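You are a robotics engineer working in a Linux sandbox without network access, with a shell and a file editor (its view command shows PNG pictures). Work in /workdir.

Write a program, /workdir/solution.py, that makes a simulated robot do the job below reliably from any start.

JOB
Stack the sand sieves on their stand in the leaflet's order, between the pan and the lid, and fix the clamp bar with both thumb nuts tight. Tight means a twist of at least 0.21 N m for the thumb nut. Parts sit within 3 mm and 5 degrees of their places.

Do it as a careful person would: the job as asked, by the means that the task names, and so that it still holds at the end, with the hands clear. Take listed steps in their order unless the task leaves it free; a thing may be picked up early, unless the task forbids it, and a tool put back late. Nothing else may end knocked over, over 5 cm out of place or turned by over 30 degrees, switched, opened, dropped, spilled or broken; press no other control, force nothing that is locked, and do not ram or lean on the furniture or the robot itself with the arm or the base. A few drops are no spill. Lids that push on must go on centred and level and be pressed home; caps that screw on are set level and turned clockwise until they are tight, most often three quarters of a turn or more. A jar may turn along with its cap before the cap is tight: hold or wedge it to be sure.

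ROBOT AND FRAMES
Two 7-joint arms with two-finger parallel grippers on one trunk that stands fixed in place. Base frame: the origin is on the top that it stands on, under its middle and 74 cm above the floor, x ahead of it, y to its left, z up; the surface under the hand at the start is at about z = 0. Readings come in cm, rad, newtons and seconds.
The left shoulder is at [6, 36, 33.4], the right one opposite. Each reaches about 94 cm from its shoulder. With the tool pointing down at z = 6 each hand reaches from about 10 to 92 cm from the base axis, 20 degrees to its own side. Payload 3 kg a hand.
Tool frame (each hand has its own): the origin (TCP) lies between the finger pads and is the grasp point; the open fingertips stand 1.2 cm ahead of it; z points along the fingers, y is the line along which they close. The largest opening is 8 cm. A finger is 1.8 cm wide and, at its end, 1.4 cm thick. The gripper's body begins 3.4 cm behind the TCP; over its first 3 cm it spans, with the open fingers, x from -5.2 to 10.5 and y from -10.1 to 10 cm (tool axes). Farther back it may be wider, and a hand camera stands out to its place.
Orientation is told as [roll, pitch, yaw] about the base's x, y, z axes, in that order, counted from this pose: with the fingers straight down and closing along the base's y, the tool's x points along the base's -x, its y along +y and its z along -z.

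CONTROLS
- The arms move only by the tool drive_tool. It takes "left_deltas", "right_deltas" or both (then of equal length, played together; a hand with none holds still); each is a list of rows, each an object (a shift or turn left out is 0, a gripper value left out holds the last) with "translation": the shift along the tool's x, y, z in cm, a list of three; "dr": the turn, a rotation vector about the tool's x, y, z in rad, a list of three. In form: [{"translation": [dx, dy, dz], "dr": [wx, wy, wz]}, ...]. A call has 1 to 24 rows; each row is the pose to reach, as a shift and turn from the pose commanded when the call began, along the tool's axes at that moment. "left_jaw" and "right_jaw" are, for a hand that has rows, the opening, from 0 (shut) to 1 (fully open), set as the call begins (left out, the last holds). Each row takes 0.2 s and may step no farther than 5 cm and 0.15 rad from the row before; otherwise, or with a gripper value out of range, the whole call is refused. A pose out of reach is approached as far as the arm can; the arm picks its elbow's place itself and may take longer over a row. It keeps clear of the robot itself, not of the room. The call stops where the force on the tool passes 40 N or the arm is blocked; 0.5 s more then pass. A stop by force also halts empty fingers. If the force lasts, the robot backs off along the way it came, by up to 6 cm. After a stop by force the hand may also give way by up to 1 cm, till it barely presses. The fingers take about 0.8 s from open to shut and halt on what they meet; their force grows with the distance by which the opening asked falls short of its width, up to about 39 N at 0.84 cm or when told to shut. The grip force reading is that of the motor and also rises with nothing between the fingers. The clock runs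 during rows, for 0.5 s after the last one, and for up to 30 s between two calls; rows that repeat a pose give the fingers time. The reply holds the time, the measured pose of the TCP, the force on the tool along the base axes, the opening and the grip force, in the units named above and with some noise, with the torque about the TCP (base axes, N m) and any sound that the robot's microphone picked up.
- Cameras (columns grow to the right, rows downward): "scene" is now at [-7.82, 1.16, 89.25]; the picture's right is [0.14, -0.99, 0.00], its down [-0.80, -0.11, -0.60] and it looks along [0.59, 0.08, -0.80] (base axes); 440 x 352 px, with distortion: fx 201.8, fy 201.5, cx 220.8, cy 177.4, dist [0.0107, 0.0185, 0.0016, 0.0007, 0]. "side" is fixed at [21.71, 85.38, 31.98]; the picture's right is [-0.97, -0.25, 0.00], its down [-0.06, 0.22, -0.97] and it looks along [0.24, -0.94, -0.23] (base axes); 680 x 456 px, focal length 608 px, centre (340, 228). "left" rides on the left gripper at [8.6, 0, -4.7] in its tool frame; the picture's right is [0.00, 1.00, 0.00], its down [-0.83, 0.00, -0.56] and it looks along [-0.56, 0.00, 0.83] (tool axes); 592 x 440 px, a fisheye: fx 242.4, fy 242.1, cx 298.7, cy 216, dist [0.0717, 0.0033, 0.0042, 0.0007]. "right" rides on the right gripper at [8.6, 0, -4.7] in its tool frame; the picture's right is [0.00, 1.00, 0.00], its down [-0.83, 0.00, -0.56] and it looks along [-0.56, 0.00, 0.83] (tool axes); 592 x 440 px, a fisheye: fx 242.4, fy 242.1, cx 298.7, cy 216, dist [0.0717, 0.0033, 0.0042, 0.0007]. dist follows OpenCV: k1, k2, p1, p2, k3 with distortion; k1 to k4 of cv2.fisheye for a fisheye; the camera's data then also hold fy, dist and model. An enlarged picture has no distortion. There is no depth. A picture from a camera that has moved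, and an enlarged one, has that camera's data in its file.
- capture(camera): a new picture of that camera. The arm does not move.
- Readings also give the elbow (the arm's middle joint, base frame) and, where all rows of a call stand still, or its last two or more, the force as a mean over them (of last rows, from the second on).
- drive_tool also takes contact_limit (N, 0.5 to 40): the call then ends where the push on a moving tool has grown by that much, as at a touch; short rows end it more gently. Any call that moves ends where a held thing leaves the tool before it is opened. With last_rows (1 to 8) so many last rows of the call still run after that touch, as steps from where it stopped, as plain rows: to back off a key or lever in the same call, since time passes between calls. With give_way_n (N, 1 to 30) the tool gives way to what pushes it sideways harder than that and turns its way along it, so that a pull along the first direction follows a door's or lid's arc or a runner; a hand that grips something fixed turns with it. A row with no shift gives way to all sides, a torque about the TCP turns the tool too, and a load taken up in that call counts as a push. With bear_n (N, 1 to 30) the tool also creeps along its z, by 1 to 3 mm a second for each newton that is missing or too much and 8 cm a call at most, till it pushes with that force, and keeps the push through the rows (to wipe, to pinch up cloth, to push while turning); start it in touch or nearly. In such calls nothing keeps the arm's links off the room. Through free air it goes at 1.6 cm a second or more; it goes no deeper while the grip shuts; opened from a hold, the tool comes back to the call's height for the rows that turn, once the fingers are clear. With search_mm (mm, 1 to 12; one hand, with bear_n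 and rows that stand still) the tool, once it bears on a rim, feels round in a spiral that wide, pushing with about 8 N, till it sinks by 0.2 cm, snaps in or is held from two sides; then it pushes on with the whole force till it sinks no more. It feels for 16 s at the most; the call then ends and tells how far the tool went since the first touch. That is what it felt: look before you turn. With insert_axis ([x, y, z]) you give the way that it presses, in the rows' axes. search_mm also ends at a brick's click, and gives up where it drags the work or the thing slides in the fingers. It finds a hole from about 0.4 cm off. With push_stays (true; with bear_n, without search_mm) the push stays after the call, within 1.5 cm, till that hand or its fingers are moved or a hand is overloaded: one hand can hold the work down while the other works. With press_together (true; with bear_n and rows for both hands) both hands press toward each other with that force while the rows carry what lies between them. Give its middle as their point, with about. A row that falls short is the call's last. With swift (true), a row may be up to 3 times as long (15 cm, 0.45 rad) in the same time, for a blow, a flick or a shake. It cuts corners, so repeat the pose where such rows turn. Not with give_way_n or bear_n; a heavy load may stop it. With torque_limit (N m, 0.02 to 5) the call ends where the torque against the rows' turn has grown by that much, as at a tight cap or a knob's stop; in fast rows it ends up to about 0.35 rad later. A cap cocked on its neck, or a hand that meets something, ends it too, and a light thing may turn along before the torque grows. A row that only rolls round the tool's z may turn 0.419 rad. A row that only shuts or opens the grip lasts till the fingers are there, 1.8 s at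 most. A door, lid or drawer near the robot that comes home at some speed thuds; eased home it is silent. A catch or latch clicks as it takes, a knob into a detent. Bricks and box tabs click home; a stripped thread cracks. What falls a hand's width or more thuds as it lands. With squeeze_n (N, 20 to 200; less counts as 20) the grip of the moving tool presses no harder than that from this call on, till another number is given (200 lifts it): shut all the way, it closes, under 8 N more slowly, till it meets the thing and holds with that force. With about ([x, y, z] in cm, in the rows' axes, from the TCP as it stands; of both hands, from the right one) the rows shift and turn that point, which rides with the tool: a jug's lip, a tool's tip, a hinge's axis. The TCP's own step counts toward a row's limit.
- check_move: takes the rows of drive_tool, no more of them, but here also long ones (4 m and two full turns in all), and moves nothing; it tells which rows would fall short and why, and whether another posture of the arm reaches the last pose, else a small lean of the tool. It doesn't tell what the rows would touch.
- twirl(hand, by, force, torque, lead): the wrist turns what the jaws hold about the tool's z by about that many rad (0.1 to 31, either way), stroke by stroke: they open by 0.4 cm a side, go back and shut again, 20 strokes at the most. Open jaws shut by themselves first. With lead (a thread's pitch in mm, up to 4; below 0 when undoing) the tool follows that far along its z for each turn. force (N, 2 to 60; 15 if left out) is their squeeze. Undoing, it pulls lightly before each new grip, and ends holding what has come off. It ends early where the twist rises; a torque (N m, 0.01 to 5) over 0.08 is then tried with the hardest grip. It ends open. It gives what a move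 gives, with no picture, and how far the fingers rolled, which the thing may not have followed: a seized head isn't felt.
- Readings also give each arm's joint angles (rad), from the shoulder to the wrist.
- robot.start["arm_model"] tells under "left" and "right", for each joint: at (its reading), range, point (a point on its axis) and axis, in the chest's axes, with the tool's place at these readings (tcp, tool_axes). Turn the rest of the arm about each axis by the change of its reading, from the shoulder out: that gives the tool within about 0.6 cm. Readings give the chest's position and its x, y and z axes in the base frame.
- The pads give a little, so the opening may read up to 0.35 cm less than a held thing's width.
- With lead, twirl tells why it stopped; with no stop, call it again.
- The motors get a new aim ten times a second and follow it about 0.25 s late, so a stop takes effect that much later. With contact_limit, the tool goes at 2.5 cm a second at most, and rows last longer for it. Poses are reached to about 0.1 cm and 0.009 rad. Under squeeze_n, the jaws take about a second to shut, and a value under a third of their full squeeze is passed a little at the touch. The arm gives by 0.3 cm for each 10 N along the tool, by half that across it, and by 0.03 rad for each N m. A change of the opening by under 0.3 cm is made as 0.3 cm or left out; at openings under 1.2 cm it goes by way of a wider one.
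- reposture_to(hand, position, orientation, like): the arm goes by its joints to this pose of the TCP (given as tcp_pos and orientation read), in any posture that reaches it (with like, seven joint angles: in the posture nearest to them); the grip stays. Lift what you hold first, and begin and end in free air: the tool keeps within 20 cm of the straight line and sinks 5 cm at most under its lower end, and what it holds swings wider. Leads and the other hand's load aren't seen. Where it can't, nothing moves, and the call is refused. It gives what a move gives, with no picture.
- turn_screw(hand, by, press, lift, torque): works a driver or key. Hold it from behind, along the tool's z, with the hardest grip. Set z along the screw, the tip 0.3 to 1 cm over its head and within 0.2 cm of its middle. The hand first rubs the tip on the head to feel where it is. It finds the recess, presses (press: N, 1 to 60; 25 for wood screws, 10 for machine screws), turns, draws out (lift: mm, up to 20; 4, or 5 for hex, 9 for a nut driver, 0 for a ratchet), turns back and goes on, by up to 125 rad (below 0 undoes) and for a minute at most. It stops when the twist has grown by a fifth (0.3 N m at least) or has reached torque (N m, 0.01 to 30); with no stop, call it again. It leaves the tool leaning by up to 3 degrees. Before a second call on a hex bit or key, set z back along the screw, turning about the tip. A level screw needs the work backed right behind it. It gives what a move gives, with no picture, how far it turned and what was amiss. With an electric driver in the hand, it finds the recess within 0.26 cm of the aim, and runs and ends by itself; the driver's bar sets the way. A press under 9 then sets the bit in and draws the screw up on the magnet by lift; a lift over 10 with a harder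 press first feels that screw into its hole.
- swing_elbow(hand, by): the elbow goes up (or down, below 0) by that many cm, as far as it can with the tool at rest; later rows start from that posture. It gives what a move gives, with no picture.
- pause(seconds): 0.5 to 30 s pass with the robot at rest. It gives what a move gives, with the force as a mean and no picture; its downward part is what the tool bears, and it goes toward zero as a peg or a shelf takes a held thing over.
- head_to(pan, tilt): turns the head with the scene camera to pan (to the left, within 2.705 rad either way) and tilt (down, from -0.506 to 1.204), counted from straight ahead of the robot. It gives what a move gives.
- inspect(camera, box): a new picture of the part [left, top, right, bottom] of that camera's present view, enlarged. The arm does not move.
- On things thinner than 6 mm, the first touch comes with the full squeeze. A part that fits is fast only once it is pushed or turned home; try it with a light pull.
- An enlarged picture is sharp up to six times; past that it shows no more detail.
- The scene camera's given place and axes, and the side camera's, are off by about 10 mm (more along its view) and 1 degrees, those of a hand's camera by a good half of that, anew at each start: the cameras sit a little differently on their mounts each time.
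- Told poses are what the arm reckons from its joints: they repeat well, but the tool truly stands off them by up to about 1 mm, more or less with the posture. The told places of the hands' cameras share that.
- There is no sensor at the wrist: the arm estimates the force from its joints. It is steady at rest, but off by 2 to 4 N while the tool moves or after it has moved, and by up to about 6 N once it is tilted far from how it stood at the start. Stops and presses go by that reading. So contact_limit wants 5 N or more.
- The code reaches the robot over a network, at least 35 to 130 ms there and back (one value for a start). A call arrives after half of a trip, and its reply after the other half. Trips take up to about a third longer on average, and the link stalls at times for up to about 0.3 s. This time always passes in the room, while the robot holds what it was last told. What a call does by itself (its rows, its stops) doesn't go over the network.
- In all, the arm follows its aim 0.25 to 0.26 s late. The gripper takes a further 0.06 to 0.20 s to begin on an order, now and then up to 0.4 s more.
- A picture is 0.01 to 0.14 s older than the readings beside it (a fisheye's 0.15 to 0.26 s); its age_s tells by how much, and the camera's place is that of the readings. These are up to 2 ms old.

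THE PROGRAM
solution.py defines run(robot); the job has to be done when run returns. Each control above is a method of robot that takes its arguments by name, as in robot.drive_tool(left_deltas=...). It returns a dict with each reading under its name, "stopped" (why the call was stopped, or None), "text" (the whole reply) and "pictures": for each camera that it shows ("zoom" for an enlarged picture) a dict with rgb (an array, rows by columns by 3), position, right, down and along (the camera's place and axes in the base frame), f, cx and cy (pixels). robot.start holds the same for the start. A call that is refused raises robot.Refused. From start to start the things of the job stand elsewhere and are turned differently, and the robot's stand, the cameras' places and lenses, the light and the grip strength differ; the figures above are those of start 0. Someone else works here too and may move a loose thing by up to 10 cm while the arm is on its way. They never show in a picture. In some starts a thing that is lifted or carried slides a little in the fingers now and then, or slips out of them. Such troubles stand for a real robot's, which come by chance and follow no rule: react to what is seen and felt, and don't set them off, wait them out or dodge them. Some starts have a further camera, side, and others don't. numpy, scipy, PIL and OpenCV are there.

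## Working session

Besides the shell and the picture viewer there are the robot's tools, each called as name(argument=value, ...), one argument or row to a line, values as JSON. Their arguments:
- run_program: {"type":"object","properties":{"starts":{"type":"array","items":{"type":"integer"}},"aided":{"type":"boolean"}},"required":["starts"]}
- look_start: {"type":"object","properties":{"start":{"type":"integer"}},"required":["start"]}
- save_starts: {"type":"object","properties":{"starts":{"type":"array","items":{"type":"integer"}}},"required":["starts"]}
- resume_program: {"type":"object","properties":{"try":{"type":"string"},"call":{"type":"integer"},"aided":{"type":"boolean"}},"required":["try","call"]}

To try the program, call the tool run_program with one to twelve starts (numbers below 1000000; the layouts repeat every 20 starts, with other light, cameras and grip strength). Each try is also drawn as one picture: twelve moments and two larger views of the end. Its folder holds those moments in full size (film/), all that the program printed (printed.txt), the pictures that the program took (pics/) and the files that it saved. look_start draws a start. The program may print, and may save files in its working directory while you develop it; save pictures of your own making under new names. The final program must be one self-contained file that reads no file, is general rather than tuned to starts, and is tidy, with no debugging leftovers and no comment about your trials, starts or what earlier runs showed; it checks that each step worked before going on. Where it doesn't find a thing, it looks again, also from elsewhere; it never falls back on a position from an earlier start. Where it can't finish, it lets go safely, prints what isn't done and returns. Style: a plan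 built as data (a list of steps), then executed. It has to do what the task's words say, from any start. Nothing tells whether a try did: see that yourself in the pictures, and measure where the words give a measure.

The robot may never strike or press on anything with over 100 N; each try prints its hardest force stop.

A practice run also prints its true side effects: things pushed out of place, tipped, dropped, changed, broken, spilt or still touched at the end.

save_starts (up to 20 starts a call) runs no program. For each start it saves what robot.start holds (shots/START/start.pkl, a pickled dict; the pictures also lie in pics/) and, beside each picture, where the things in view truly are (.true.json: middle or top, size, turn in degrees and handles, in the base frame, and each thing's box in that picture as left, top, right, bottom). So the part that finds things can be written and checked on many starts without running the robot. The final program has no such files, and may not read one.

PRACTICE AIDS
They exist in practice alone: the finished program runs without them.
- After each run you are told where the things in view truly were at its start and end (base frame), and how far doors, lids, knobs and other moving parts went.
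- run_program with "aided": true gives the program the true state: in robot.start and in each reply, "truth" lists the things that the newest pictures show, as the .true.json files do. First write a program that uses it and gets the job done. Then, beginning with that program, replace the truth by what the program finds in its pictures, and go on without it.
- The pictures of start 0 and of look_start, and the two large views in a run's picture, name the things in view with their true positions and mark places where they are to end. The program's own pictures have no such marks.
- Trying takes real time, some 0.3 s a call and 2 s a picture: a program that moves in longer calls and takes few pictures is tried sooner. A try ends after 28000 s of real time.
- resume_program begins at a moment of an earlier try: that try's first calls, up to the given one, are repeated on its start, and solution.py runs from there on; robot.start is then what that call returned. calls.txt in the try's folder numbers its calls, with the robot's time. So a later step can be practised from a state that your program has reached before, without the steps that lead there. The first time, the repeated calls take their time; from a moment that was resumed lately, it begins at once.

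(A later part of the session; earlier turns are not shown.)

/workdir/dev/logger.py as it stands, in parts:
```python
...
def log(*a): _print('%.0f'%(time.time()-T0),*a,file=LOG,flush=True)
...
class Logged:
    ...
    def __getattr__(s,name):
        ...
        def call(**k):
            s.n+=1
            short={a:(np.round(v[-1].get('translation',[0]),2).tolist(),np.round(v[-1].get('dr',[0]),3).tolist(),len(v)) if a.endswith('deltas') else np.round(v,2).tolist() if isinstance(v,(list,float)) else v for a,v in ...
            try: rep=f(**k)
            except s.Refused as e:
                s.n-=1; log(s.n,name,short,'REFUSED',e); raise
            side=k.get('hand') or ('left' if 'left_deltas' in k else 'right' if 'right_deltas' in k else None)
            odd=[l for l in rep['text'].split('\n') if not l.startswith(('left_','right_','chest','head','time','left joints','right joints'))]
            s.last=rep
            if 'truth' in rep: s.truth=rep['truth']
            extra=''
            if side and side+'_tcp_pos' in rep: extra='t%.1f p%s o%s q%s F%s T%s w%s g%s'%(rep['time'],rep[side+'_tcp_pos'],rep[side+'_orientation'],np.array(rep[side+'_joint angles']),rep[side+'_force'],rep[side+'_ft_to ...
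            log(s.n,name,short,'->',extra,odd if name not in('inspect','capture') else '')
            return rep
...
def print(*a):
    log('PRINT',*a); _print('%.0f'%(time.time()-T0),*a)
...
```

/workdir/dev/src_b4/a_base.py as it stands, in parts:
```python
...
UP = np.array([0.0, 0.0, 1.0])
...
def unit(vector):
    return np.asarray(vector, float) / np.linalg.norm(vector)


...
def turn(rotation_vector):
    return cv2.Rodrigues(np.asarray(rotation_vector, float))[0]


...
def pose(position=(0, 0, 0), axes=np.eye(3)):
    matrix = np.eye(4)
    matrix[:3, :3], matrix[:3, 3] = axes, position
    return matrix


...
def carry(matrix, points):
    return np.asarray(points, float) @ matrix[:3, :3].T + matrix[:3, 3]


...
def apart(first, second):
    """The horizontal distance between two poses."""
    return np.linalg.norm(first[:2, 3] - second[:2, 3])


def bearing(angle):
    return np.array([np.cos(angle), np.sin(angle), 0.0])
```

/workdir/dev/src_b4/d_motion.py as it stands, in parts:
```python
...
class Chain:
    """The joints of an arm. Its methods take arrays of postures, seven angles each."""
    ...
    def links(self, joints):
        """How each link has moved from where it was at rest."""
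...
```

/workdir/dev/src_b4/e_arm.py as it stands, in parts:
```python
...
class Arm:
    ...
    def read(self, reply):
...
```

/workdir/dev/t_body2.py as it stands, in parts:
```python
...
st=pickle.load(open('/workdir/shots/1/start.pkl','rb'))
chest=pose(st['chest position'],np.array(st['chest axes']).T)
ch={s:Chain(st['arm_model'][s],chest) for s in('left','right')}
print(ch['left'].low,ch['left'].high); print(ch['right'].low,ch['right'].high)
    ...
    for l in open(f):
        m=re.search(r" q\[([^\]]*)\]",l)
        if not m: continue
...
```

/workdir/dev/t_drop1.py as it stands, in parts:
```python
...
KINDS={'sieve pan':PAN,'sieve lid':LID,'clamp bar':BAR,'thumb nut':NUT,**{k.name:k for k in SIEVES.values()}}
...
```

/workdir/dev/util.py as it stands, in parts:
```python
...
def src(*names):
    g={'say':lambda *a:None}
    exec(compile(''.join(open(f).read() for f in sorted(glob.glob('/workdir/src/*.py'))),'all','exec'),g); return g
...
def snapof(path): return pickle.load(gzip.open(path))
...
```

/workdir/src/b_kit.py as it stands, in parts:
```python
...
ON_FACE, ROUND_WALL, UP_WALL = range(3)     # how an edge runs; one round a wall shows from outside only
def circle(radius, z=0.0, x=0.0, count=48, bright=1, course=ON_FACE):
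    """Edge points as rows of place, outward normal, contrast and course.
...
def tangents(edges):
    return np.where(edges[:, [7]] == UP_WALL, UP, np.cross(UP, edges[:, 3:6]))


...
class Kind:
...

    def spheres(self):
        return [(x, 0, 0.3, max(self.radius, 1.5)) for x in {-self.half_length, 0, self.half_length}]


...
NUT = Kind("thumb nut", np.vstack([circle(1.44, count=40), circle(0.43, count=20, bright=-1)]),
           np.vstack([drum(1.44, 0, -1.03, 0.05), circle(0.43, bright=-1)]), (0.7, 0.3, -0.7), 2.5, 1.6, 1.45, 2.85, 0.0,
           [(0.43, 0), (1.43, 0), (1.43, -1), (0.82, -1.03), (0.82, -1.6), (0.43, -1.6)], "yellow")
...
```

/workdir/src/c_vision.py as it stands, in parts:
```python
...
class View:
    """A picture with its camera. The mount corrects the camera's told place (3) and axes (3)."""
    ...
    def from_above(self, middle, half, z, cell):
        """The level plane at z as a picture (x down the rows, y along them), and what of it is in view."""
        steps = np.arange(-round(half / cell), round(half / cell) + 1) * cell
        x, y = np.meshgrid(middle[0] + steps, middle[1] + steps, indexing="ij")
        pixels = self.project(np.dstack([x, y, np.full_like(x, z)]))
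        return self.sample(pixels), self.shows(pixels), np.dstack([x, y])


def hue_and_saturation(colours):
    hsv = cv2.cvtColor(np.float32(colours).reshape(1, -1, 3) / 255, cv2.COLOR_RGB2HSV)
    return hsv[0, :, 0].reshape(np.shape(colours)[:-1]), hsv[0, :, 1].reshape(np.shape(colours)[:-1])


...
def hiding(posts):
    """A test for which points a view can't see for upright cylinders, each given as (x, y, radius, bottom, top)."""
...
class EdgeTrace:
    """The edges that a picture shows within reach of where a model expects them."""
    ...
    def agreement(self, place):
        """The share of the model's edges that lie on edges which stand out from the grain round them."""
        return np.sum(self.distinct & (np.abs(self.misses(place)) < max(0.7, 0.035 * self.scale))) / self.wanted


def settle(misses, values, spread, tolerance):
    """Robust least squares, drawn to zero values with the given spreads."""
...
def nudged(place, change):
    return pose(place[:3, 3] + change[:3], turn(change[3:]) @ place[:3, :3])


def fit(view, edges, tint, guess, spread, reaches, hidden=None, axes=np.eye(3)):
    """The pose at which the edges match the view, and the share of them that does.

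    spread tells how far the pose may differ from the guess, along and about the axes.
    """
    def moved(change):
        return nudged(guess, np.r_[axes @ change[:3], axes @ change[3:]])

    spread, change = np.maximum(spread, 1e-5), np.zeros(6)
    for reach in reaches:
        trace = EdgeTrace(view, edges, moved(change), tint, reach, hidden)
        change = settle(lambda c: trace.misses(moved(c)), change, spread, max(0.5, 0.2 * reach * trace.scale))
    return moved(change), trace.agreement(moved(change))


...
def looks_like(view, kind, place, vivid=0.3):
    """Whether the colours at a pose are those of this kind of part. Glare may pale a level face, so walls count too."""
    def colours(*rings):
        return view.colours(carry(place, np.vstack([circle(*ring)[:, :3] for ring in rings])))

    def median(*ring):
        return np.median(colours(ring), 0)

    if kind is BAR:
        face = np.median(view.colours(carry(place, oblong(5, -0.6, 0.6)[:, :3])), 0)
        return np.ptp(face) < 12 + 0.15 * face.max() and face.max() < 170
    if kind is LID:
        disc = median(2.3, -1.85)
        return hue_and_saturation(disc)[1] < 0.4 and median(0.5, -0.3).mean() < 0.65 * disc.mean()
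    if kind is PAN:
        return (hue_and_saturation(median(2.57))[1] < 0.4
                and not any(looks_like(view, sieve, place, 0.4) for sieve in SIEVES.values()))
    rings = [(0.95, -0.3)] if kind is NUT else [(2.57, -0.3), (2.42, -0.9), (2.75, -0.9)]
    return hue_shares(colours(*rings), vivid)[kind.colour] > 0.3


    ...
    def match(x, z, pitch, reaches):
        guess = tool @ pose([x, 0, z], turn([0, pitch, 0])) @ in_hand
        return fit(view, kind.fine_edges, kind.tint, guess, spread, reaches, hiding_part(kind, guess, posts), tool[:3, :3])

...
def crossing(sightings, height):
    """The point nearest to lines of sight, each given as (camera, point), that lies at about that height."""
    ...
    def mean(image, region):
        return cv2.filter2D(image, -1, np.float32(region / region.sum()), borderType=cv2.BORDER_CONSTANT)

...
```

View /workdir/view/m.png

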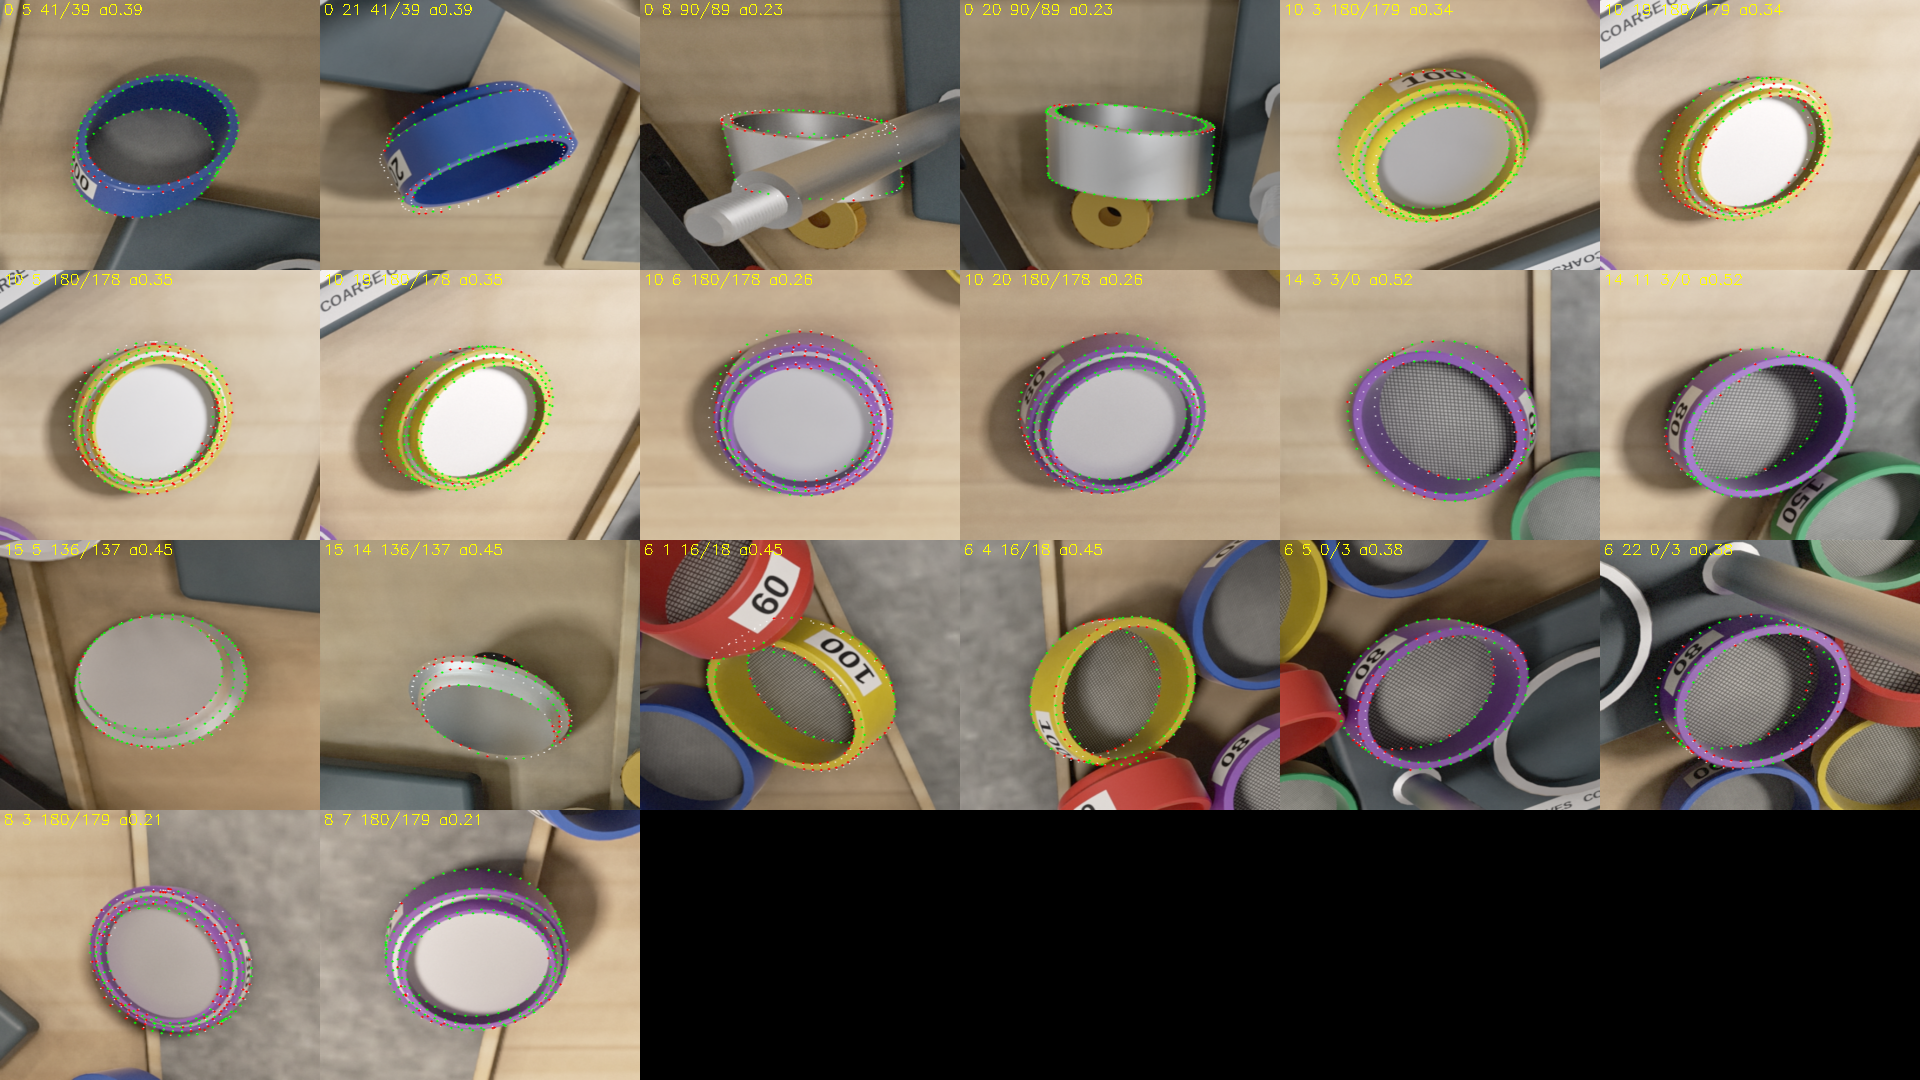

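```bash
cd /workdir && python3 - <<'E'
def sub(path,a,b):
    s=open(path).read(); assert s.count(a)==1,(path,a,s.count(a)); open(path,'w').write(s.replace(a,b))
K='src/b_kit.py'
sub(K,'''    def spheres(self):
''','''    def height(self):
        return -min(z for _, z in self.profile)

    def spheres(self):
''')
V='src/c_vision.py'
sub(V,'''def fit(view, edges, tint, guess, spread, reaches, hidden=None, axes=np.eye(3)):
    """The pose at which the edges match the view, and the share of them that does.

    spread tells how far the pose may differ from the guess, along and about the axes.
    """
    def moved(change):
        return nudged(guess, np.r_[axes @ change[:3], axes @ change[3:]])

    spread, change = np.maximum(spread, 1e-5), np.zeros(6)
    for reach in reaches:
        trace = EdgeTrace(view, edges, moved(change), tint, reach, hidden)
        change = settle(lambda c: trace.misses(moved(c)), change, spread, max(0.5, 0.2 * reach * trace.scale))
    return moved(change), trace.agreement(moved(change))
''','''def fit_views(sights, tint, guess, spread, reaches, hidden=None, axes=np.eye(3)):
    """The pose at which edges match their views, given as (view, edges), and the share of them that does.

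    spread tells how far the pose may differ from the guess, along and about the axes.
    """
    def moved(change):
        return nudged(guess, np.r_[axes @ change[:3], axes @ change[3:]])

    def misses(change):
        return np.concatenate([trace.misses(moved(change)) for trace in traces])

    spread, change = np.maximum(spread, 1e-5), np.zeros(6)
    for reach in reaches:
        traces = [EdgeTrace(view, edges, moved(change), tint, reach, hidden) for view, edges in sights]
        change = settle(misses, change, spread, max(0.5, 0.2 * reach * traces[0].scale))
    return moved(change), np.mean([trace.agreement(moved(change)) for trace in traces])


def fit(view, edges, *how):
    return fit_views([(view, edges)], *how)
''')
sub(V,'''        return hue_and_saturation(disc)[1] < 0.4 and median(0.5, -0.3).mean() < 0.65 * disc.mean()
''','''        knob_shows = unit(view.camera[:3, 3] - place[:3, 3]) @ place[:3, 2] > 0.3
        return hue_and_saturation(disc)[1] < 0.4 and (median(0.5, -0.3).mean() < 0.65 * disc.mean() or not knob_shows)
''')
E
cat > dev/tumb.py <<'E'
ATTITUDES = [turn(UP * 2.39996 * k) @ turn([0, np.arccos(1 - k / 150), 0]) for k in range(301)]    # upright to upside down


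def shown_edges(view, kind, place):
    """The edges of a round part in any attitude, but for those that it hides from the view itself."""
    eye, spacing = carry(np.linalg.inv(place), view.camera[:3, 3]), kind.radius / 8
    rows = [circle(radius, z, count=int(2 * np.pi * radius / spacing), bright=0) for radius, z in kind.profile if radius]
    for upper, lower in zip(kind.profile, kind.profile[1:]):
        wall = np.linspace(upper, lower, max(0, int((upper[1] - lower[1]) / spacing)) + 2)[1:-1]
        for (radius, z), side in product(wall[wall[:, 0] < np.hypot(*eye[:2])], (-1, 1)):
            outward = bearing(np.arctan2(eye[1], eye[0]) + side * np.arccos(radius / np.hypot(*eye[:2])))
            rows.append([*(radius * outward + z * UP), *outward, 0, UP_WALL])
    edges = np.vstack(rows)
    section = cv2.fillPoly(np.zeros((300, 300), np.uint8), [np.int32(np.array(kind.profile) * [50, -50] + 100)], 1)
    rays = edges[:, None, :3] + np.arange(0.05, 6, 0.1)[:, None] * (eye - edges[:, None, :3]) / np.linalg.norm(eye)
    cells = np.clip(np.int32([100.5 - 50 * rays[..., 2], 101.5 + 50 * np.hypot(rays[..., 0], rays[..., 1])]), 0, 299)
    return edges[~cv2.erode(section, np.ones((3, 3)))[tuple(cells)].any(1)]


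def centred(kind, middle, attitude):
    return pose(middle, ATTITUDES[attitude]) @ pose(UP * kind.height() / 2)


def spot_tumbled(view, kind, middle, half):
    """How well a round part matches in each attitude and at each place in a level square, and those places."""
    def doubled(directions):
        """Directions at twice their angles, so that an edge is the same whichever side is the brighter."""
        return np.float32(np.stack([directions[0] ** 2 - directions[1] ** 2, 2 * directions[0] * directions[1]], -1))

    cell, margin, eye = kind.radius / 18, 36, view.camera[:3, 3]
    colours, shown, places = view.from_above(middle, half + margin * cell, middle[2], cell)
    slopes = np.array(np.gradient(cv2.GaussianBlur(colours, (0, 0), 0.7), axis=(0, 1)))
    weights = shown / (np.sum(slopes ** 2, (0, 3)) + 3 * (0.7 + 0.025 * colours.mean(2)) ** 2)
    grain, scores = np.float32(doubled(slopes).sum(2) * weights[..., None]), []
    for attitude in range(len(ATTITUDES)):
        place = centred(kind, middle, attitude)
        edges = shown_edges(view, kind, place)
        sights = [carry(place, edges[:, :3] + step * tangents(edges)) - eye for step in (0, 0.01)]
        here, further = ((eye - middle + sight * (middle - eye)[2] / sight[:, [2]])[:, :2].T for sight in sights)
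        kernel = np.zeros((2 * margin + 1, 2 * margin + 1, 2), np.float32)
        np.add.at(kernel, tuple(np.clip(np.round(here / cell).astype(int) + margin, 0, 2 * margin)),
                  -doubled(further - here) / np.hypot(*(further - here))[:, None])
        kernel = cv2.GaussianBlur(kernel, (0, 0), 0.8)
        scores.append(cv2.matchTemplate(grain, kernel / np.linalg.norm(kernel), cv2.TM_CCORR).ravel())
    places = places[margin:-margin, margin:-margin].reshape(-1, 2)
    return np.array(scores), np.c_[places, np.full(len(places), middle[2])]


def tumbled_candidates(view, kind, middle):
    """Poses round a place where a round part may lie in any attitude, the likeliest first."""
    matches = []
    for x, y in product(range(-21, 22, 14), repeat=2):
        scores, places = spot_tumbled(view, kind, np.array([middle[0] + x, middle[1] + y, 0.5 + 0.6 * kind.radius]), 7)
        for _ in range(5):
            attitude, number = np.unravel_index(scores.argmax(), scores.shape)
            matches.append((scores.max(), centred(kind, places[number], attitude)))
            scores[:, np.linalg.norm(places - places[number], axis=1) < kind.radius] = 0
    return sorted(matches, key=lambda match: -match[0])


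def fit_tumbled(views, kind, place, posts):
    """The pose of a round part near a guess, the share of its edges that match, and a score among such poses."""
    hidden = hiding(posts)
    for reaches in ((0.2, 0.15, 0.12), (0.12, 0.1, 0.1)):
        sights = [(view, shown_edges(view, kind, place)) for view in views]
        place = fit_views(sights, kind.tint, place, np.repeat([0.3, 0.1], 3), reaches, hidden)[0]
    share = np.mean([fit(*sight, kind.tint, place, np.repeat([0.1, 0.01], 3), (0.08, 0.06), hidden)[1] for sight in sights])
    return place, share, (share - 0.3) * sum(len(edges) for _, edges in sights)


def find_tumbled(views, kind, middle, half, posts):
    scores, places = zip(*[spot_tumbled(view, kind, middle, half) for view in views])
    ranks, fits = np.argsort(-sum(score.max(1) for score in scores)), []
    for attitude in [0, len(ranks) - 1, *ranks[ranks < len(ranks) / 2][:8], *ranks[ranks > len(ranks) / 2][:8]]:
        sightings = [(view.camera[:3, 3], places[0][score[attitude].argmax()]) for view, score in zip(views, scores)]
        fits.append(fit_tumbled(views, kind, centred(kind, crossing(sightings, middle[2]), attitude), posts))
    return sorted(fits, key=lambda match: -match[2])
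E
cat > dev/t_drop3.py <<'E'
from t_drop1 import *
W=[]
for f in sorted(glob.glob('/workdir/runs/034_*/drops.pkl.gz')):
    d=snapof(f); done={}
    for k,s in enumerate(d['shots']):
        if not s['name']:
            mid=carry(s['tool'],[-3,0,0])
            for t in s['truth']:
                if t['name'] in KINDS and t['name']!='clamp bar' and t['tilt']>20 and np.abs(np.array(t['centre'][:2])-mid[:2]).max()<19:
                    key=(t['name'],round(t['centre'][0])); done[key]=done.get(key,0)+1
                    if done[key]<=2: W.append((f.split('/')[3][9:],k,s,t,d['stand'],d['leaflet']))
def three(i):
    cv2.setNumThreads(1); run,k,s,t,stand,leaf=W[i]; kind=KINDS[t['name']]; v=View(s['pic'],s['mount']); t0=time.time(); c=np.array(t['centre'])
    ms=tumbled_candidates(v,kind,carry(s['tool'],[-3,0,0]))
    def lies(p):
        b,a,_=carry(np.linalg.inv(leaf),p[:3,3]); return apart(p,stand)>4 and (b<0 or abs(a)>21)
    ms=[(sc,carry(p,[0,0,-kind.height()/2])) for sc,p in ms if lies(p) and looks_like(v,kind,p,0.15)]
    def off(m,c): r=unit(m-v.camera[:3,3]); d=c-m; return np.linalg.norm(d-r*(d@r))
    others=[np.array(o['centre']) for o in s['truth'] if o is not t and o['name'] in KINDS and o['name']!='clamp bar']
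    ms=[m for m in ms if off(m[1],c)<1.5 or all(off(m[1],o)>2 for o in others)]
    rank=[n for n,m in enumerate(ms) if off(m[1],c)<1.5]
    return run,k,t['name'],t['tilt'],rank[:1],'%.1f'%(ms[rank[0]][0] if rank else 0),'%.1f'%max([m[0] for m in ms if off(m[1],c)>3]+[0]),len(ms),'%.0f cm'%np.linalg.norm(c[:2]-v.camera[:2,3]),'%.0fs'%(time.time()-t0)
if __name__=='__main__':
    print(len(W))
    for r in Pool(2).imap(three,range(len(W))): print(*r,flush=True)
E
cd dev; OMP_NUM_THREADS=1 OPENBLAS_NUM_THREADS=1 timeout 570 python3 t_drop3.py
```

```text
48
0 0 blue sieve 41 [0] 20.7 11.9 3 23 cm 27s
0 0 green sieve 25 [0] 20.1 0.0 1 12 cm 27s
0 4 blue sieve 41 [0] 21.5 13.2 6 13 cm 28s
0 4 green sieve 25 [0] 20.5 0.0 1 9 cm 28s
0 7 sieve pan 90 [] 0.0 12.6 30 15 cm 20s
0 14 sieve pan 90 [] 0.0 11.1 34 19 cm 21s
0 14 thumb nut 90 [5] 12.5 14.9 48 10 cm 31s
0 16 thumb nut 90 [] 0.0 14.5 50 7 cm 32s
10 0 yellow sieve 180 [0] 19.5 15.0 38 19 cm 27s
10 2 yellow sieve 180 [0] 18.7 13.8 39 17 cm 27s
10 2 purple sieve 180 [0] 19.7 0.0 1 19 cm 28s
10 4 purple sieve 180 [0] 21.4 0.0 2 10 cm 28s
10 9 sieve lid 136 [0] 17.4 15.0 41 6 cm 23s
10 9 thumb nut 180 [0] 17.3 14.8 43 7 cm 32s
10 13 sieve lid 136 [0] 14.9 14.4 35 13 cm 23s
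10 13 thumb nut 180 [0] 16.2 14.0 41 12 cm 29s
11 0 green sieve 40 [0] 17.6 0.0 3 12 cm 25s
11 4 green sieve 40 [0] 19.4 0.0 1 5 cm 28s
12 0 purple sieve 63 [0] 14.6 0.0 2 17 cm 27s
12 0 red sieve 43 [0] 20.6 0.0 2 13 cm 26s
12 5 purple sieve 63 [0] 15.1 0.0 2 14 cm 25s
12 5 red sieve 43 [0] 21.1 0.0 2 7 cm 24s
12 14 thumb nut 90 [3] 12.4 14.4 47 9 cm 27s
12 14 thumb nut 47 [2] 13.9 14.4 47 10 cm 27s
14 0 sieve pan 180 [0] 18.1 10.8 41 25 cm 18s
14 0 red sieve 90 [0] 15.1 0.0 2 8 cm 24s
14 5 sieve pan 180 [0] 17.8 12.3 47 7 cm 19s
14 5 red sieve 90 [3] 12.0 13.2 5 13 cm 24s
14 8 thumb nut 90 [6] 11.5 12.3 26 19 cm 27s
14 15 thumb nut 90 [4] 13.5 14.6 47 22 cm 28s
15 2 blue sieve 39 [0] 16.0 0.0 2 11 cm 25s
15 2 sieve lid 136 [0] 15.3 15.2 22 19 cm 18s
15 8 sieve lid 136 [1] 14.9 15.1 44 19 cm 18s
15 8 thumb nut 180 [0] 19.8 15.1 46 4 cm 27s
15 12 thumb nut 180 [0] 17.7 13.4 52 13 cm 26s
15 16 blue sieve 39 [0] 17.2 0.0 2 12 cm 25s
6 0 red sieve 51 [0] 18.1 0.0 2 17 cm 26s
6 3 red sieve 51 [0] 14.9 9.0 2 12 cm 25s
6 13 sieve lid 136 [0] 16.1 15.9 24 8 cm 20s
6 17 sieve lid 136 [0] 15.1 13.9 36 9 cm 20s
8 0 blue sieve 24 [0] 20.7 0.0 1 15 cm 23s
8 0 purple sieve 180 [0] 18.1 0.0 1 9 cm 25s
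8 4 blue sieve 24 [0] 20.5 0.0 1 9 cm 26s
```

```bash
cd /workdir/dev && cat > t_drop4.py <<'E'
from t_drop1 import *
for f in sorted(glob.glob('/workdir/runs/034_*/drops.pkl.gz')):
    d=snapof(f); S={}; wood=[]
    for k,s in enumerate(d['shots']):
        if s['name']: continue
        v=View(s['pic'],s['mount']); mid=carry(s['tool'],[-3,0,0])
        col,shown,_=v.from_above(mid,22,0,0.5); h,sa=hue_and_saturation(col[shown]); w=(h>24)&(h<48)&(sa>0.2); wood.append(np.percentile(sa[w],[50,95]))
        for t in s['truth']:
            if t['name'] in KINDS and KINDS[t['name']].colour and np.abs(np.array(t['centre'][:2])-mid[:2]).max()<19:
                kind=KINDS[t['name']]; r=0.7*kind.radius if kind is NUT else 2.55
                pts=np.array(t['centre'])+np.vstack([circle(r,z)[:,:3] for z in (-0.3,0.3)]); h,sa=hue_and_saturation(v.colours(pts))
                S.setdefault(t['name'],[]).append(np.percentile(sa,70))
    print(f.split('/')[3],'wood',np.min(wood,0),np.max(wood,0),{k[:6]:'%.2f/%.2f'%(np.percentile(x,10),np.median(x)) for k,x in S.items()})
E
python3 t_drop4.py
```

```text
034_start0 wood [0.37 0.46] [0.45 0.58] {'blue s': '0.49/0.76', 'green ': '0.72/0.80', 'yellow': '0.74/0.86', 'purple': '0.55/0.65', 'red si': '0.80/0.93', 'thumb ': '0.64/0.75'}
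034_start10 wood [0.33 0.45] [0.42 0.57] {'blue s': '0.62/0.71', 'green ': '0.45/0.52', 'yellow': '0.51/0.68', 'red si': '0.66/0.79', 'purple': '0.35/0.41', 'thumb ': '0.66/0.79'}
034_start11 wood [0.4  0.53] [0.49 0.6 ] {'blue s': '0.58/0.65', 'green ': '0.72/0.79', 'yellow': '0.79/0.90', 'purple': '0.52/0.75', 'red si': '0.74/0.84', 'thumb ': '0.60/0.79'}
034_start12 wood [0.39 0.49] [0.47 0.58] {'blue s': '0.67/0.83', 'green ': '0.54/0.63', 'yellow': '0.76/0.89', 'purple': '0.55/0.62', 'red si': '0.77/0.87', 'thumb ': '0.78/0.86'}
034_start14 wood [0.35 0.45] [0.41 0.57] {'blue s': '0.65/0.67', 'green ': '0.52/0.66', 'yellow': '0.91/0.91', 'purple': '0.55/0.64', 'red si': '0.64/0.69', 'thumb ': '0.71/0.89'}
034_start15 wood [0.4  0.46] [0.49 0.61] {'green ': '0.39/0.58', 'yellow': '0.79/0.81', 'red si': '0.77/0.82', 'purple': '0.52/0.66', 'blue s': '0.59/0.66', 'thumb ': '0.49/0.74'}
034_start6 wood [0.36 0.5 ] [0.47 0.61] {'blue s': '0.62/0.66', 'green ': '0.49/0.57', 'yellow': '0.87/0.91', 'red si': '0.88/0.90', 'purple': '0.52/0.59', 'thumb ': '0.46/0.80'}
034_start8 wood [0.39 0.51] [0.46 0.59] {'blue s': '0.60/0.73', 'green ': '0.45/0.47', 'yellow': '0.80/0.80', 'purple': '0.25/0.35', 'red si': '0.72/0.83', 'thumb ': '0.68/0.72'}
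```

```bash
cd /workdir/dev && cat t_body2.py; cat > t_body3.py <<'E'
from util import *
import re
g=src(); globals().update({k:v for k,v in g.items() if not k.startswith('__')})
Q={'left':[],'right':[]}
for f in sorted(glob.glob('/workdir/runs/03[1-4]_*/log.txt')):
    sn=glob.glob(f.replace('log.txt','snap_1.pkl.gz'))
    if not sn: continue
    st=snapof(sn[0])['start']; ch={s:Chain(st['arm_model'][s],pose(st['chest position'],np.array(st['chest axes']).T)) for s in Q}
    for l in open(f):
        m=re.search(r' q\[([^\]]*)\]',l)
        if not m: continue
        side='left' if ("'left_deltas'" in l or "'hand': 'left'" in l) else 'right'
        q=np.array(m.group(1).split(),float); c=ch[side]; L=c.links(q)
        d=[np.linalg.norm(carry(L[4],c.wrist+a*7.5*c.axes[5])-carry(L[0],c.shoulder+b*7.5*c.axes[1])) for a in (-1,1) for b in (-1,1)]
        Q[side].append(d+['blocked' in l])
    
for s in Q:
    A=np.array(Q[s],float); print(s,len(A),ch[s].axes[1],ch[s].axes[5]); print(np.percentile(A[A[:,4]==0,:4],[0,0.1,0.5,1,5],0)); print('blocked',A[A[:,4]==1])
E
python3 t_body3.py; cat t_plan.py | head -60
```

```text
from util import *
import re
g=src(); globals().update(g)
st=pickle.load(open('/workdir/shots/1/start.pkl','rb'))
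chest=pose(st['chest position'],np.array(st['chest axes']).T)
ch={s:Chain(st['arm_model'][s],chest) for s in('left','right')}
print(ch['left'].low,ch['left'].high); print(ch['right'].low,ch['right'].high)
for s in ch: print(ch[s].axes.round(2).tolist(), ch[s].points.round(1).tolist())
rows=[]
for f in sorted(glob.glob('/workdir/runs/*/log.txt')):
    prev={}
    for l in open(f):
        m=re.search(r" q\[([^\]]*)\]",l)
        if not m: continue
        side='left' if 'left' in l.split('->')[0] else 'right'
        q=np.array(m.group(1).split(),float)
        bad='near the robot' in l or ('032_start15' in f and ' 96 drive' in l)
        if q[3]>2.5: rows.append((side,q,bad,f[14:-8]))
        if side in prev and 'reposture' in l and not bad:
            for k in np.linspace(0,1,6)[1:-1]:
                p=prev[side]*(1-k)+q*k
                if p[3]>2.5: rows.append((side,p,False,f[14:-8]+'~'))
        prev[side]=q
print(len(rows),sum(r[2] for r in rows))
def seg(a,b,n=9): return np.linspace(a,b,n)
res={}
for side in ch:
    c=ch[side]; Q=np.array([r[1] for r in rows if r[0]==side]); R=[r for r in rows if r[0]==side]; L=c.links(Q)
    f=unit(c.axes[4]*(c.axes[4]@(c.elbow-c.wrist))); u=unit(c.points[2]-c.shoulder)
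    def W(k,P): return np.einsum('nij,pj->npi',L[k][:,:3,:3],P)+L[k][:,None,:3,3]
    A={'side+':W(4,seg(c.wrist+8*c.axes[5],c.wrist+8*c.axes[5]+20*f)),'side-':W(4,seg(c.wrist-8*c.axes[5],c.wrist-8*c.axes[5]+20*f)),'wrist':W(4,seg(c.wrist,c.wrist+1*f,2)),
       'l7':W(6,seg(carry(c.rest_tool,[0,0,-27]),carry(c.rest_tool,[0,0,-12]))),'hand':W(6,seg(carry(c.rest_tool,[0,-8,-7]),carry(c.rest_tool,[0,8,-7]))),'cam':W(6,seg(carry(c.rest_tool,[8.6,0,-5]),carry(c.rest_tool,[5,0,-7]),3))}
    B={'sh+':W(0,seg(c.shoulder,c.shoulder+7.5*c.axes[1])),'sh-':W(0,seg(c.shoulder,c.shoulder-7.5*c.axes[1])),'upper':W(1,seg(c.shoulder,c.shoulder+20*u)),
       'up+':W(1,seg(c.shoulder+7.5*c.axes[1],c.shoulder+14*u)),'up-':W(1,seg(c.shoulder-7.5*c.axes[1],c.shoulder+14*u)),
       'lo+':W(0,seg(c.shoulder+7.5*c.axes[1],c.shoulder-14*UP)),'lo-':W(0,seg(c.shoulder-7.5*c.axes[1],c.shoulder-14*UP)),'col':W(0,seg(c.shoulder,c.shoulder-33*UP,20))}
    for a in A:
        for b in B:
            d=np.linalg.norm(A[a][:,:,None]-B[b][:,None],axis=-1).min((1,2))
            res.setdefault((a,b),[]).extend(zip(d,R))
for k,v in res.items():
    bad=np.array([d for d,r in v if r[2]]); good=np.sort([d for d,r in v if not r[2]])
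    ranks=[int((good<b).sum()) for b in bad]
    if min(ranks)<40: print(k,bad.round(1),ranks,good[:3])
print([(r[3],r[1]) for r in rows if r[2]])
left 2220 [0.01 1.   0.  ] [0.01 1.   0.  ]
[[20.33 13.5  11.44 20.87]
 [20.44 14.96 12.04 22.62]
 [21.15 16.9  13.06 24.17]
 [21.74 20.09 13.73 24.39]
 [23.59 28.28 16.44 26.7 ]]
blocked []
right 2445 [0.02 1.   0.  ] [-0.49  0.87  0.  ]
[[20.84 11.54 14.08 15.23]
 [21.05 11.73 14.24 15.41]
 [23.66 13.03 14.76 16.75]
 [24.23 13.23 15.2  20.67]
 [26.25 18.4  23.03 23.21]]
blocked [[27.25 39.08 16.06 30.21  1.  ]
 [25.78 35.71 14.26 27.51  1.  ]
 [27.33 38.95 16.17 30.25  1.  ]
 [27.17 38.46 16.   29.94  1.  ]
 [26.79 38.27 15.59 29.59  1.  ]
 [26.97 38.67 15.83 29.94  1.  ]
 [41.93 28.34 28.26 14.85  1.  ]]
import sys; sys.path.insert(0,'dev')
from util import *
G=src(); globals().update(G)
def truth(s):
    T={}
    for f in glob.glob(f'shots/{s}/pics/*.true.json'):
        for t in json.load(open(f))['things']: T[(t['name'],tuple(t['centre']))]=t
    return list(T.values())
class Fake:
    class Refused(Exception): pass
def make(s):
    r=Fake(); r.start=pickle.load(open(f'shots/{s}/start.pkl','rb')); j=Job(r); T=truth(s); N={t['name']:t for t in T}
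    j.worst=99
    def patch(a):
        def swing(q,target=None):
            path=np.linspace(a.joints,q,15); c,rr=a.chain.spheres(path); j.worst=min(j.worst,(c[...,1]-rr).min()-j.room.right+WALL_MARGIN)
            a.joints=q; a.tool=a.aim=a.chain.tool(q); a.parked=False
        def glide(t,l=0):
            P=a.chain.postures(t); a.joints=P[np.linalg.norm(P-a.joints,axis=1).argmin()]; a.tool=a.aim=t
        a.swing=swing; a.glide=glide
    for a in j.arms: patch(a)
    j.truth=T
    j.true_stand=level(N['sieve stand']['centre'][:2]+[0],np.radians(N['sieve stand']['yaw']))
    j.true_leaflet=level(N['sieve leaflet']['centre'][:2]+[0],np.radians(N['sieve leaflet']['yaw']+90))@pose([-9.65,0,0])
    return j
KINDS={'sieve pan':PAN,'sieve lid':LID,'clamp bar':BAR,'thumb nut':NUT,**{k.name:k for k in SIEVES.values()}}
if __name__=='__main__':
  for s in map(int,sys.argv[1:]):
    t0=time.time(); j=make(s); j.clear_hands(); out=[]
    out.append('leaf'+''.join(str(int(j.visit(j.right,downward((40,y,36),np.pi)@pose(axes=turn([0,-0.6,0]))))) for y in(-6,-22,10)))
    j.room.leaflet=j.true_leaflet; out.append('st%d'%j.visit(j.right,downward((38,-4,33),np.pi)))
    j.room.stand,j.room.floor=j.true_stand,TRAVEL_FLOOR; middle=j.true_stand[:3,3]
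    j.stud_sides=(1,-1) if carry(np.linalg.inv(j.true_stand),j.right.chain.shoulder)[0]>0 else (-1,1)
    for arm in j.arms:
        inward=np.arctan2(*(arm.chain.shoulder-middle)[1::-1])
        out.append('cal'+''.join(str(int(j.visit(arm,downward(middle+turn(UP*inward)@[n,-a*arm.sign,z],inward+np.radians(h)*arm.sign)))) for h,n,a,z in CALIBRATION_VIEWS))
        out.append('look'+''.join(str(int(j.visit(arm,downward((x,y*arm.sign,28),np.radians(h)*arm.sign)))) for x,y,h in LOOKOUTS))
    for t in j.truth:
        K=KINDS.get(t['name'])
        if K: j.loose.append(Part(K,level(t['centre'][:2]+[K.lying_top],np.radians(t['yaw'])),K in SIEVES.values()))
    while j.wanted:
        K=j.wanted[0]
        try:
            arm,part,q,way=j.plan_grasp(K); j.follow(arm,q,way); j.back_out(arm); j.loose.remove(part)
            arm.held=part; part.in_hand=np.linalg.inv(way[-1])@part.pose; j.hover(arm,j.seat(),K); arm.held=None
            out.append(K.name[:3]+arm.side[0].upper()+('%.1f'%arm.chain.roll_room(arm.joints) if K is NUT else ''))
        except Trouble as e: out.append('!!'+str(e)); arm.held=None
        j.wanted.pop(0)
        if K is not NUT: j.stack.append(K)
    print(s,'walls %.0f %.0f %.0f'%(j.room.right,j.room.left,j.room.front),*out,'wallgap %.1f'%j.worst,'%.0fs'%(time.time()-t0),flush=True)
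```

```bash
cd /workdir && grep -h -n -B1 -E "blocked|near the robot" runs/03[1-4]_*/log.txt | cut -c1-520 | head -40; grep -l -E "blocked|near the robot" runs/*/log.txt
```

```text
464-713 408 reposture_to {'hand': 'right', 'position': [25.55, -47.16, 7.7], 'orientation': [0.0, 0.0, 1.75], 'like': [0.38, 0.25, -1.14, 2.81, -2.32, -0.32, -0.15]} -> t533.9 p[25.53, -47.16, 7.66] o[-0.003, 0.002, 1.747] q[ 0.38  0.25 -1.15  2.82 -2.3  -0.32 -0.17] F[1.8, 1.1, 1.2] T[-0.1, 0.29, 0.06] w6.73 g0.1 []
465:714 409 drive_tool {'right_deltas': ([-2.43, 2.92, 1.4], [0.0, 0.0, 0.0], 2)} -> t535.2 p[24.45, -46.51, 7.21] o[-0.003, 0.002, 1.745] q[ 0.31  0.21 -1.08  2.85 -2.33 -0.27 -0.16] F[0.4, 1.9, 0.1] T[-0.13, 0.09, 0.03] w6.73 g0.0 ['stops so far: 1', "stopped in row 2 (right hand): the arm was blocked (arm near the robot's body); the commanded pose is now the measured one"]
466:714 PRINT Trouble in 'put on the lid': the right hand stopped at [ 24.4 -46.5   7.2]: stopped in row 2 (right hand): the arm was blocked (arm near the robot's body); the commanded pose is now the measured one
--
490-743 433 drive_tool {'right_deltas': ([-0.25, 0.06, 0.0], [0.0, 0.0, -0.0], 1)} -> t562.2 p[22.18, -44.97, 6.33] o[0.0, 0.002, 1.745] q[ 0.11  0.15 -0.92  2.93 -2.35 -0.17 -0.19] F[0.8, 0.1, 0.7] T[0.16, 0.12, 0.1] w3.85 g0.0 ['stops so far: 1']
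491:744 434 drive_tool {'right_deltas': ([-0.0, 0.0, 2.91], [0.0, 0.0, 0.0], 1), 'contact_limit': 10} -> t562.9 p[22.19, -44.98, 6.33] o[0.0, 0.002, 1.745] q[ 0.11  0.15 -0.92  2.93 -2.35 -0.17 -0.19] F[0.7, 0.0, 0.8] T[0.2, 0.1, 0.09] w3.85 g0.1 ['stops so far: 2', "stopped in row 1 (right hand): the arm was blocked (arm near the robot's body); the commanded pose is now the measured one"]
492:744 PRINT Trouble in 'put on the lid': the right hand stopped at [ 22.2 -45.    6.3]: stopped in row 1 (right hand): the arm was blocked (arm near the robot's body); the commanded pose is now the measured one
--
511-771 453 reposture_to {'hand': 'right', 'position': [25.57, -47.13, 7.7], 'orientation': [0.0, 0.0, 1.75], 'like': [0.37, 0.25, -1.13, 2.81, -2.34, -0.32, -0.13]} -> t586.4 p[25.51, -47.12, 7.68] o[-0.004, 0.0, 1.747] q[ 0.38  0.25 -1.15  2.82 -2.3  -0.32 -0.17] F[1.7, 1.4, 1.9] T[-0.02, 0.26, 0.01] w3.85 g0.0 ['stops so far: 2']
512:772 454 drive_tool {'right_deltas': ([-2.44, 2.94, 1.4], [0.0, 0.0, 0.0], 2)} -> t587.7 p[24.42, -46.43, 7.16] o[-0.004, 0.0, 1.745] q[ 0.29  0.21 -1.06  2.85 -2.34 -0.26 -0.15] F[1.1, 1.0, 1.8] T[-0.08, 0.26, -0.05] w3.85 g0.0 ['stops so far: 3', "stopped in row 2 (right hand): the arm was blocked (arm near the robot's body); the commanded pose is now the measured one"]
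513:772 PRINT Trouble in 'put on the lid': the right hand stopped at [ 24.4 -46.4   7.2]: stopped in row 2 (right hand): the arm was blocked (arm near the robot's body); the commanded pose is now the measured one
--
531-800 472 reposture_to {'hand': 'right', 'position': [25.54, -47.17, 7.7], 'orientation': [0.0, 0.0, 1.75], 'like': [0.37, 0.25, -1.12, 2.81, -2.34, -0.32, -0.13]} -> t610.2 p[25.48, -47.15, 7.71] o[-0.002, -0.004, 1.75] q[ 0.36  0.25 -1.12  2.81 -2.33 -0.32 -0.14] F[1.8, 1.3, 1.7] T[0.08, 0.39, 0.04] w3.85 g0.1 ['stops so far: 3']
532:801 473 drive_tool {'right_deltas': ([-2.43, 2.92, 1.4], [0.0, 0.0, 0.0], 2)} -> t611.6 p[23.89, -46.23, 7.01] o[-0.002, -0.002, 1.749] q[ 0.25  0.2  -1.03  2.86 -2.35 -0.24 -0.15] F[0.9, 1.5, -0.3] T[-0.13, 0.23, 0.02] w3.85 g0.1 ['stops so far: 4', "stopped in row 2 (right hand): the arm was blocked (arm near the robot's body); the commanded pose is now the measured one"]
533:801 PRINT Trouble in 'put on the lid': the right hand stopped at [ 23.9 -46.2   7. ]: stopped in row 2 (right hand): the arm was blocked (arm near the robot's body); the commanded pose is now the measured one
--
551-828 491 reposture_to {'hand': 'right', 'position': [25.57, -47.13, 7.7], 'orientation': [0.0, 0.0, 1.75], 'like': [0.37, 0.25, -1.13, 2.81, -2.34, -0.32, -0.13]} -> t634.0 p[25.54, -47.17, 7.72] o[-0.002, 0.002, 1.751] q[ 0.39  0.26 -1.16  2.82 -2.31 -0.32 -0.17] F[1.9, 0.8, 1.5] T[0.09, 0.32, -0.06] w3.85 g0.0 ['stops so far: 4']
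552:829 492 drive_tool {'right_deltas': ([-2.43, 2.93, 1.4], [0.0, 0.0, 0.0], 2)} -> t635.4 p[23.91, -46.15, 6.96] o[-0.002, 0.004, 1.749] q[ 0.27  0.2  -1.05  2.87 -2.34 -0.24 -0.17] F[-0.8, 1.6, 1.0] T[-0.13, 0.13, -0.15] w3.85 g0.1 ['stops so far: 5', "stopped in row 2 (right hand): the arm was blocked (arm near the robot's body); the commanded pose is now the measured one"]
553:829 PRINT Trouble in 'put on the lid': the right hand stopped at [ 23.9 -46.2   7. ]: stopped in row 2 (right hand): the arm was blocked (arm near the robot's body); the commanded pose is now the measured one
--
446-681 340 reposture_to {'hand': 'right', 'position': [25.55, -47.16, 7.7], 'orientation': [0.0, 0.0, 1.75], 'like': [0.38, 0.25, -1.14, 2.81, -2.32, -0.32, -0.15]} -> t461.0 p[25.47, -47.14, 7.72] o[-0.002, 0.0, 1.744] q[ 0.39  0.25 -1.15  2.82 -2.31 -0.32 -0.16] F[1.0, 1.5, 0.5] T[-0.12, 0.26, -0.04] w6.76 g0.1 []
447:682 341 drive_tool {'right_deltas': ([-2.42, 2.91, 1.4], [0.0, 0.0, 0.0], 2)} -> t462.3 p[24.19, -46.4, 7.17] o[-0.002, 0.0, 1.744] q[ 0.3   0.21 -1.07  2.86 -2.34 -0.26 -0.15] F[-0.5, -0.2, 0.4] T[0.04, 0.04, 0.0] w6.76 g0.0 ['stops so far: 1', "stopped in row 2 (right hand): the arm was blocked (arm near the robot's body); the commanded pose is now the measured one"]
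448:682 PRINT Trouble in 'put on the lid': the right hand stopped at [ 24.2 -46.4   7.2]: stopped in row 2 (right hand): the arm was blocked (arm near the robot's body); the commanded pose is now the measured one
--
187-323 160 reposture_to {'hand': 'right', 'position': [47.21, -28.44, 24.03], 'orientation': [-0.8, 0.14, 1.09], 'like': [-0.61, -0.55, 0.9, 2.84, -1.0, 0.25, 0.1]} -> t210.4 p[47.23, -28.42, 24.03] o[-0.806, 0.14, 1.086] q[-0.61 -0.55  0.9   2.84 -1.    0.25  0.11] F[-2.4, -1.6, 0.0] T[0.05, -0.06, 0.16] w7.99 g0.0 []
188:325 161 reposture_to {'hand': 'right', 'position': [25.01, -23.85, 10.5], 'orientation': [0.0, 0.0, 2.44], 'like': [-1.23, -0.4, 1.54, 2.85, -2.19, -0.5, 0.11]} -> t212.0 p[42.15, -22.86, 16.52] o[-0.567, 0.29, 1.686] q[-0.84 -0.48  1.16  2.83 -1.49 -0.05  0.12] F[-1.5, -1.4, -0.8] T[0.22, 0.09, 0.0] w7.99 g0.1 ['stops so far: 1', "stopped (right hand): the arm was blocked (arm near the robot's body); the commanded pose is now the measured one"]
189:325 PRINT Trouble in 'set the pan on the stand': the right arm stopped at [ 42.2 -22.9  16.5]: stopped (right hand): the arm was blocked (arm near the robot's body); the commanded pose is now the measured one
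--
104-157 77 drive_tool {'right_deltas': ([0.0, 0.0, 0.0], [-0.21, 0.101, 0.0], 2)} -> t98.9 p[35.4, -23.2, 20.84] o[0.206, 0.1, 0.009] q[ 1.03 -0.66 -0.84  2.91 -0.36  0.78  0.58] F[-0.2, 0.0, 2.2] T[0.18, -0.18, -0.23] w1.84 g44.3 []
105:159 78 drive_tool {'right_deltas': ([0.22, -1.78, -5.5], [0.0, 0.0, 0.0], 3), 'right_jaw': 1.0} -> t100.8 p[35.47, -24.34, 22.87] o[0.213, 0.098, 0.007] q[ 0.94 -0.72 -0.76  2.9  -0.32  0.86  0.54] F[-0.2, -3.7, 1.0] T[0.57, 0.05, -0.25] w7.99 g0.0 ['the right forearm leant on something, up to 41 N', 'heard: thud', 'hardest press of base, trunk or arm so far: 40 N', 'stops so far: 1', 'stopped in row 3 (right hand): the arm was blocked (forearm on something outside); the commanded pose is now the measured one']
runs/029_start3/log.txt
runs/031_start1/log.txt
runs/032_start1/log.txt
runs/032_start13/log.txt
runs/033_start6/log.txt
```

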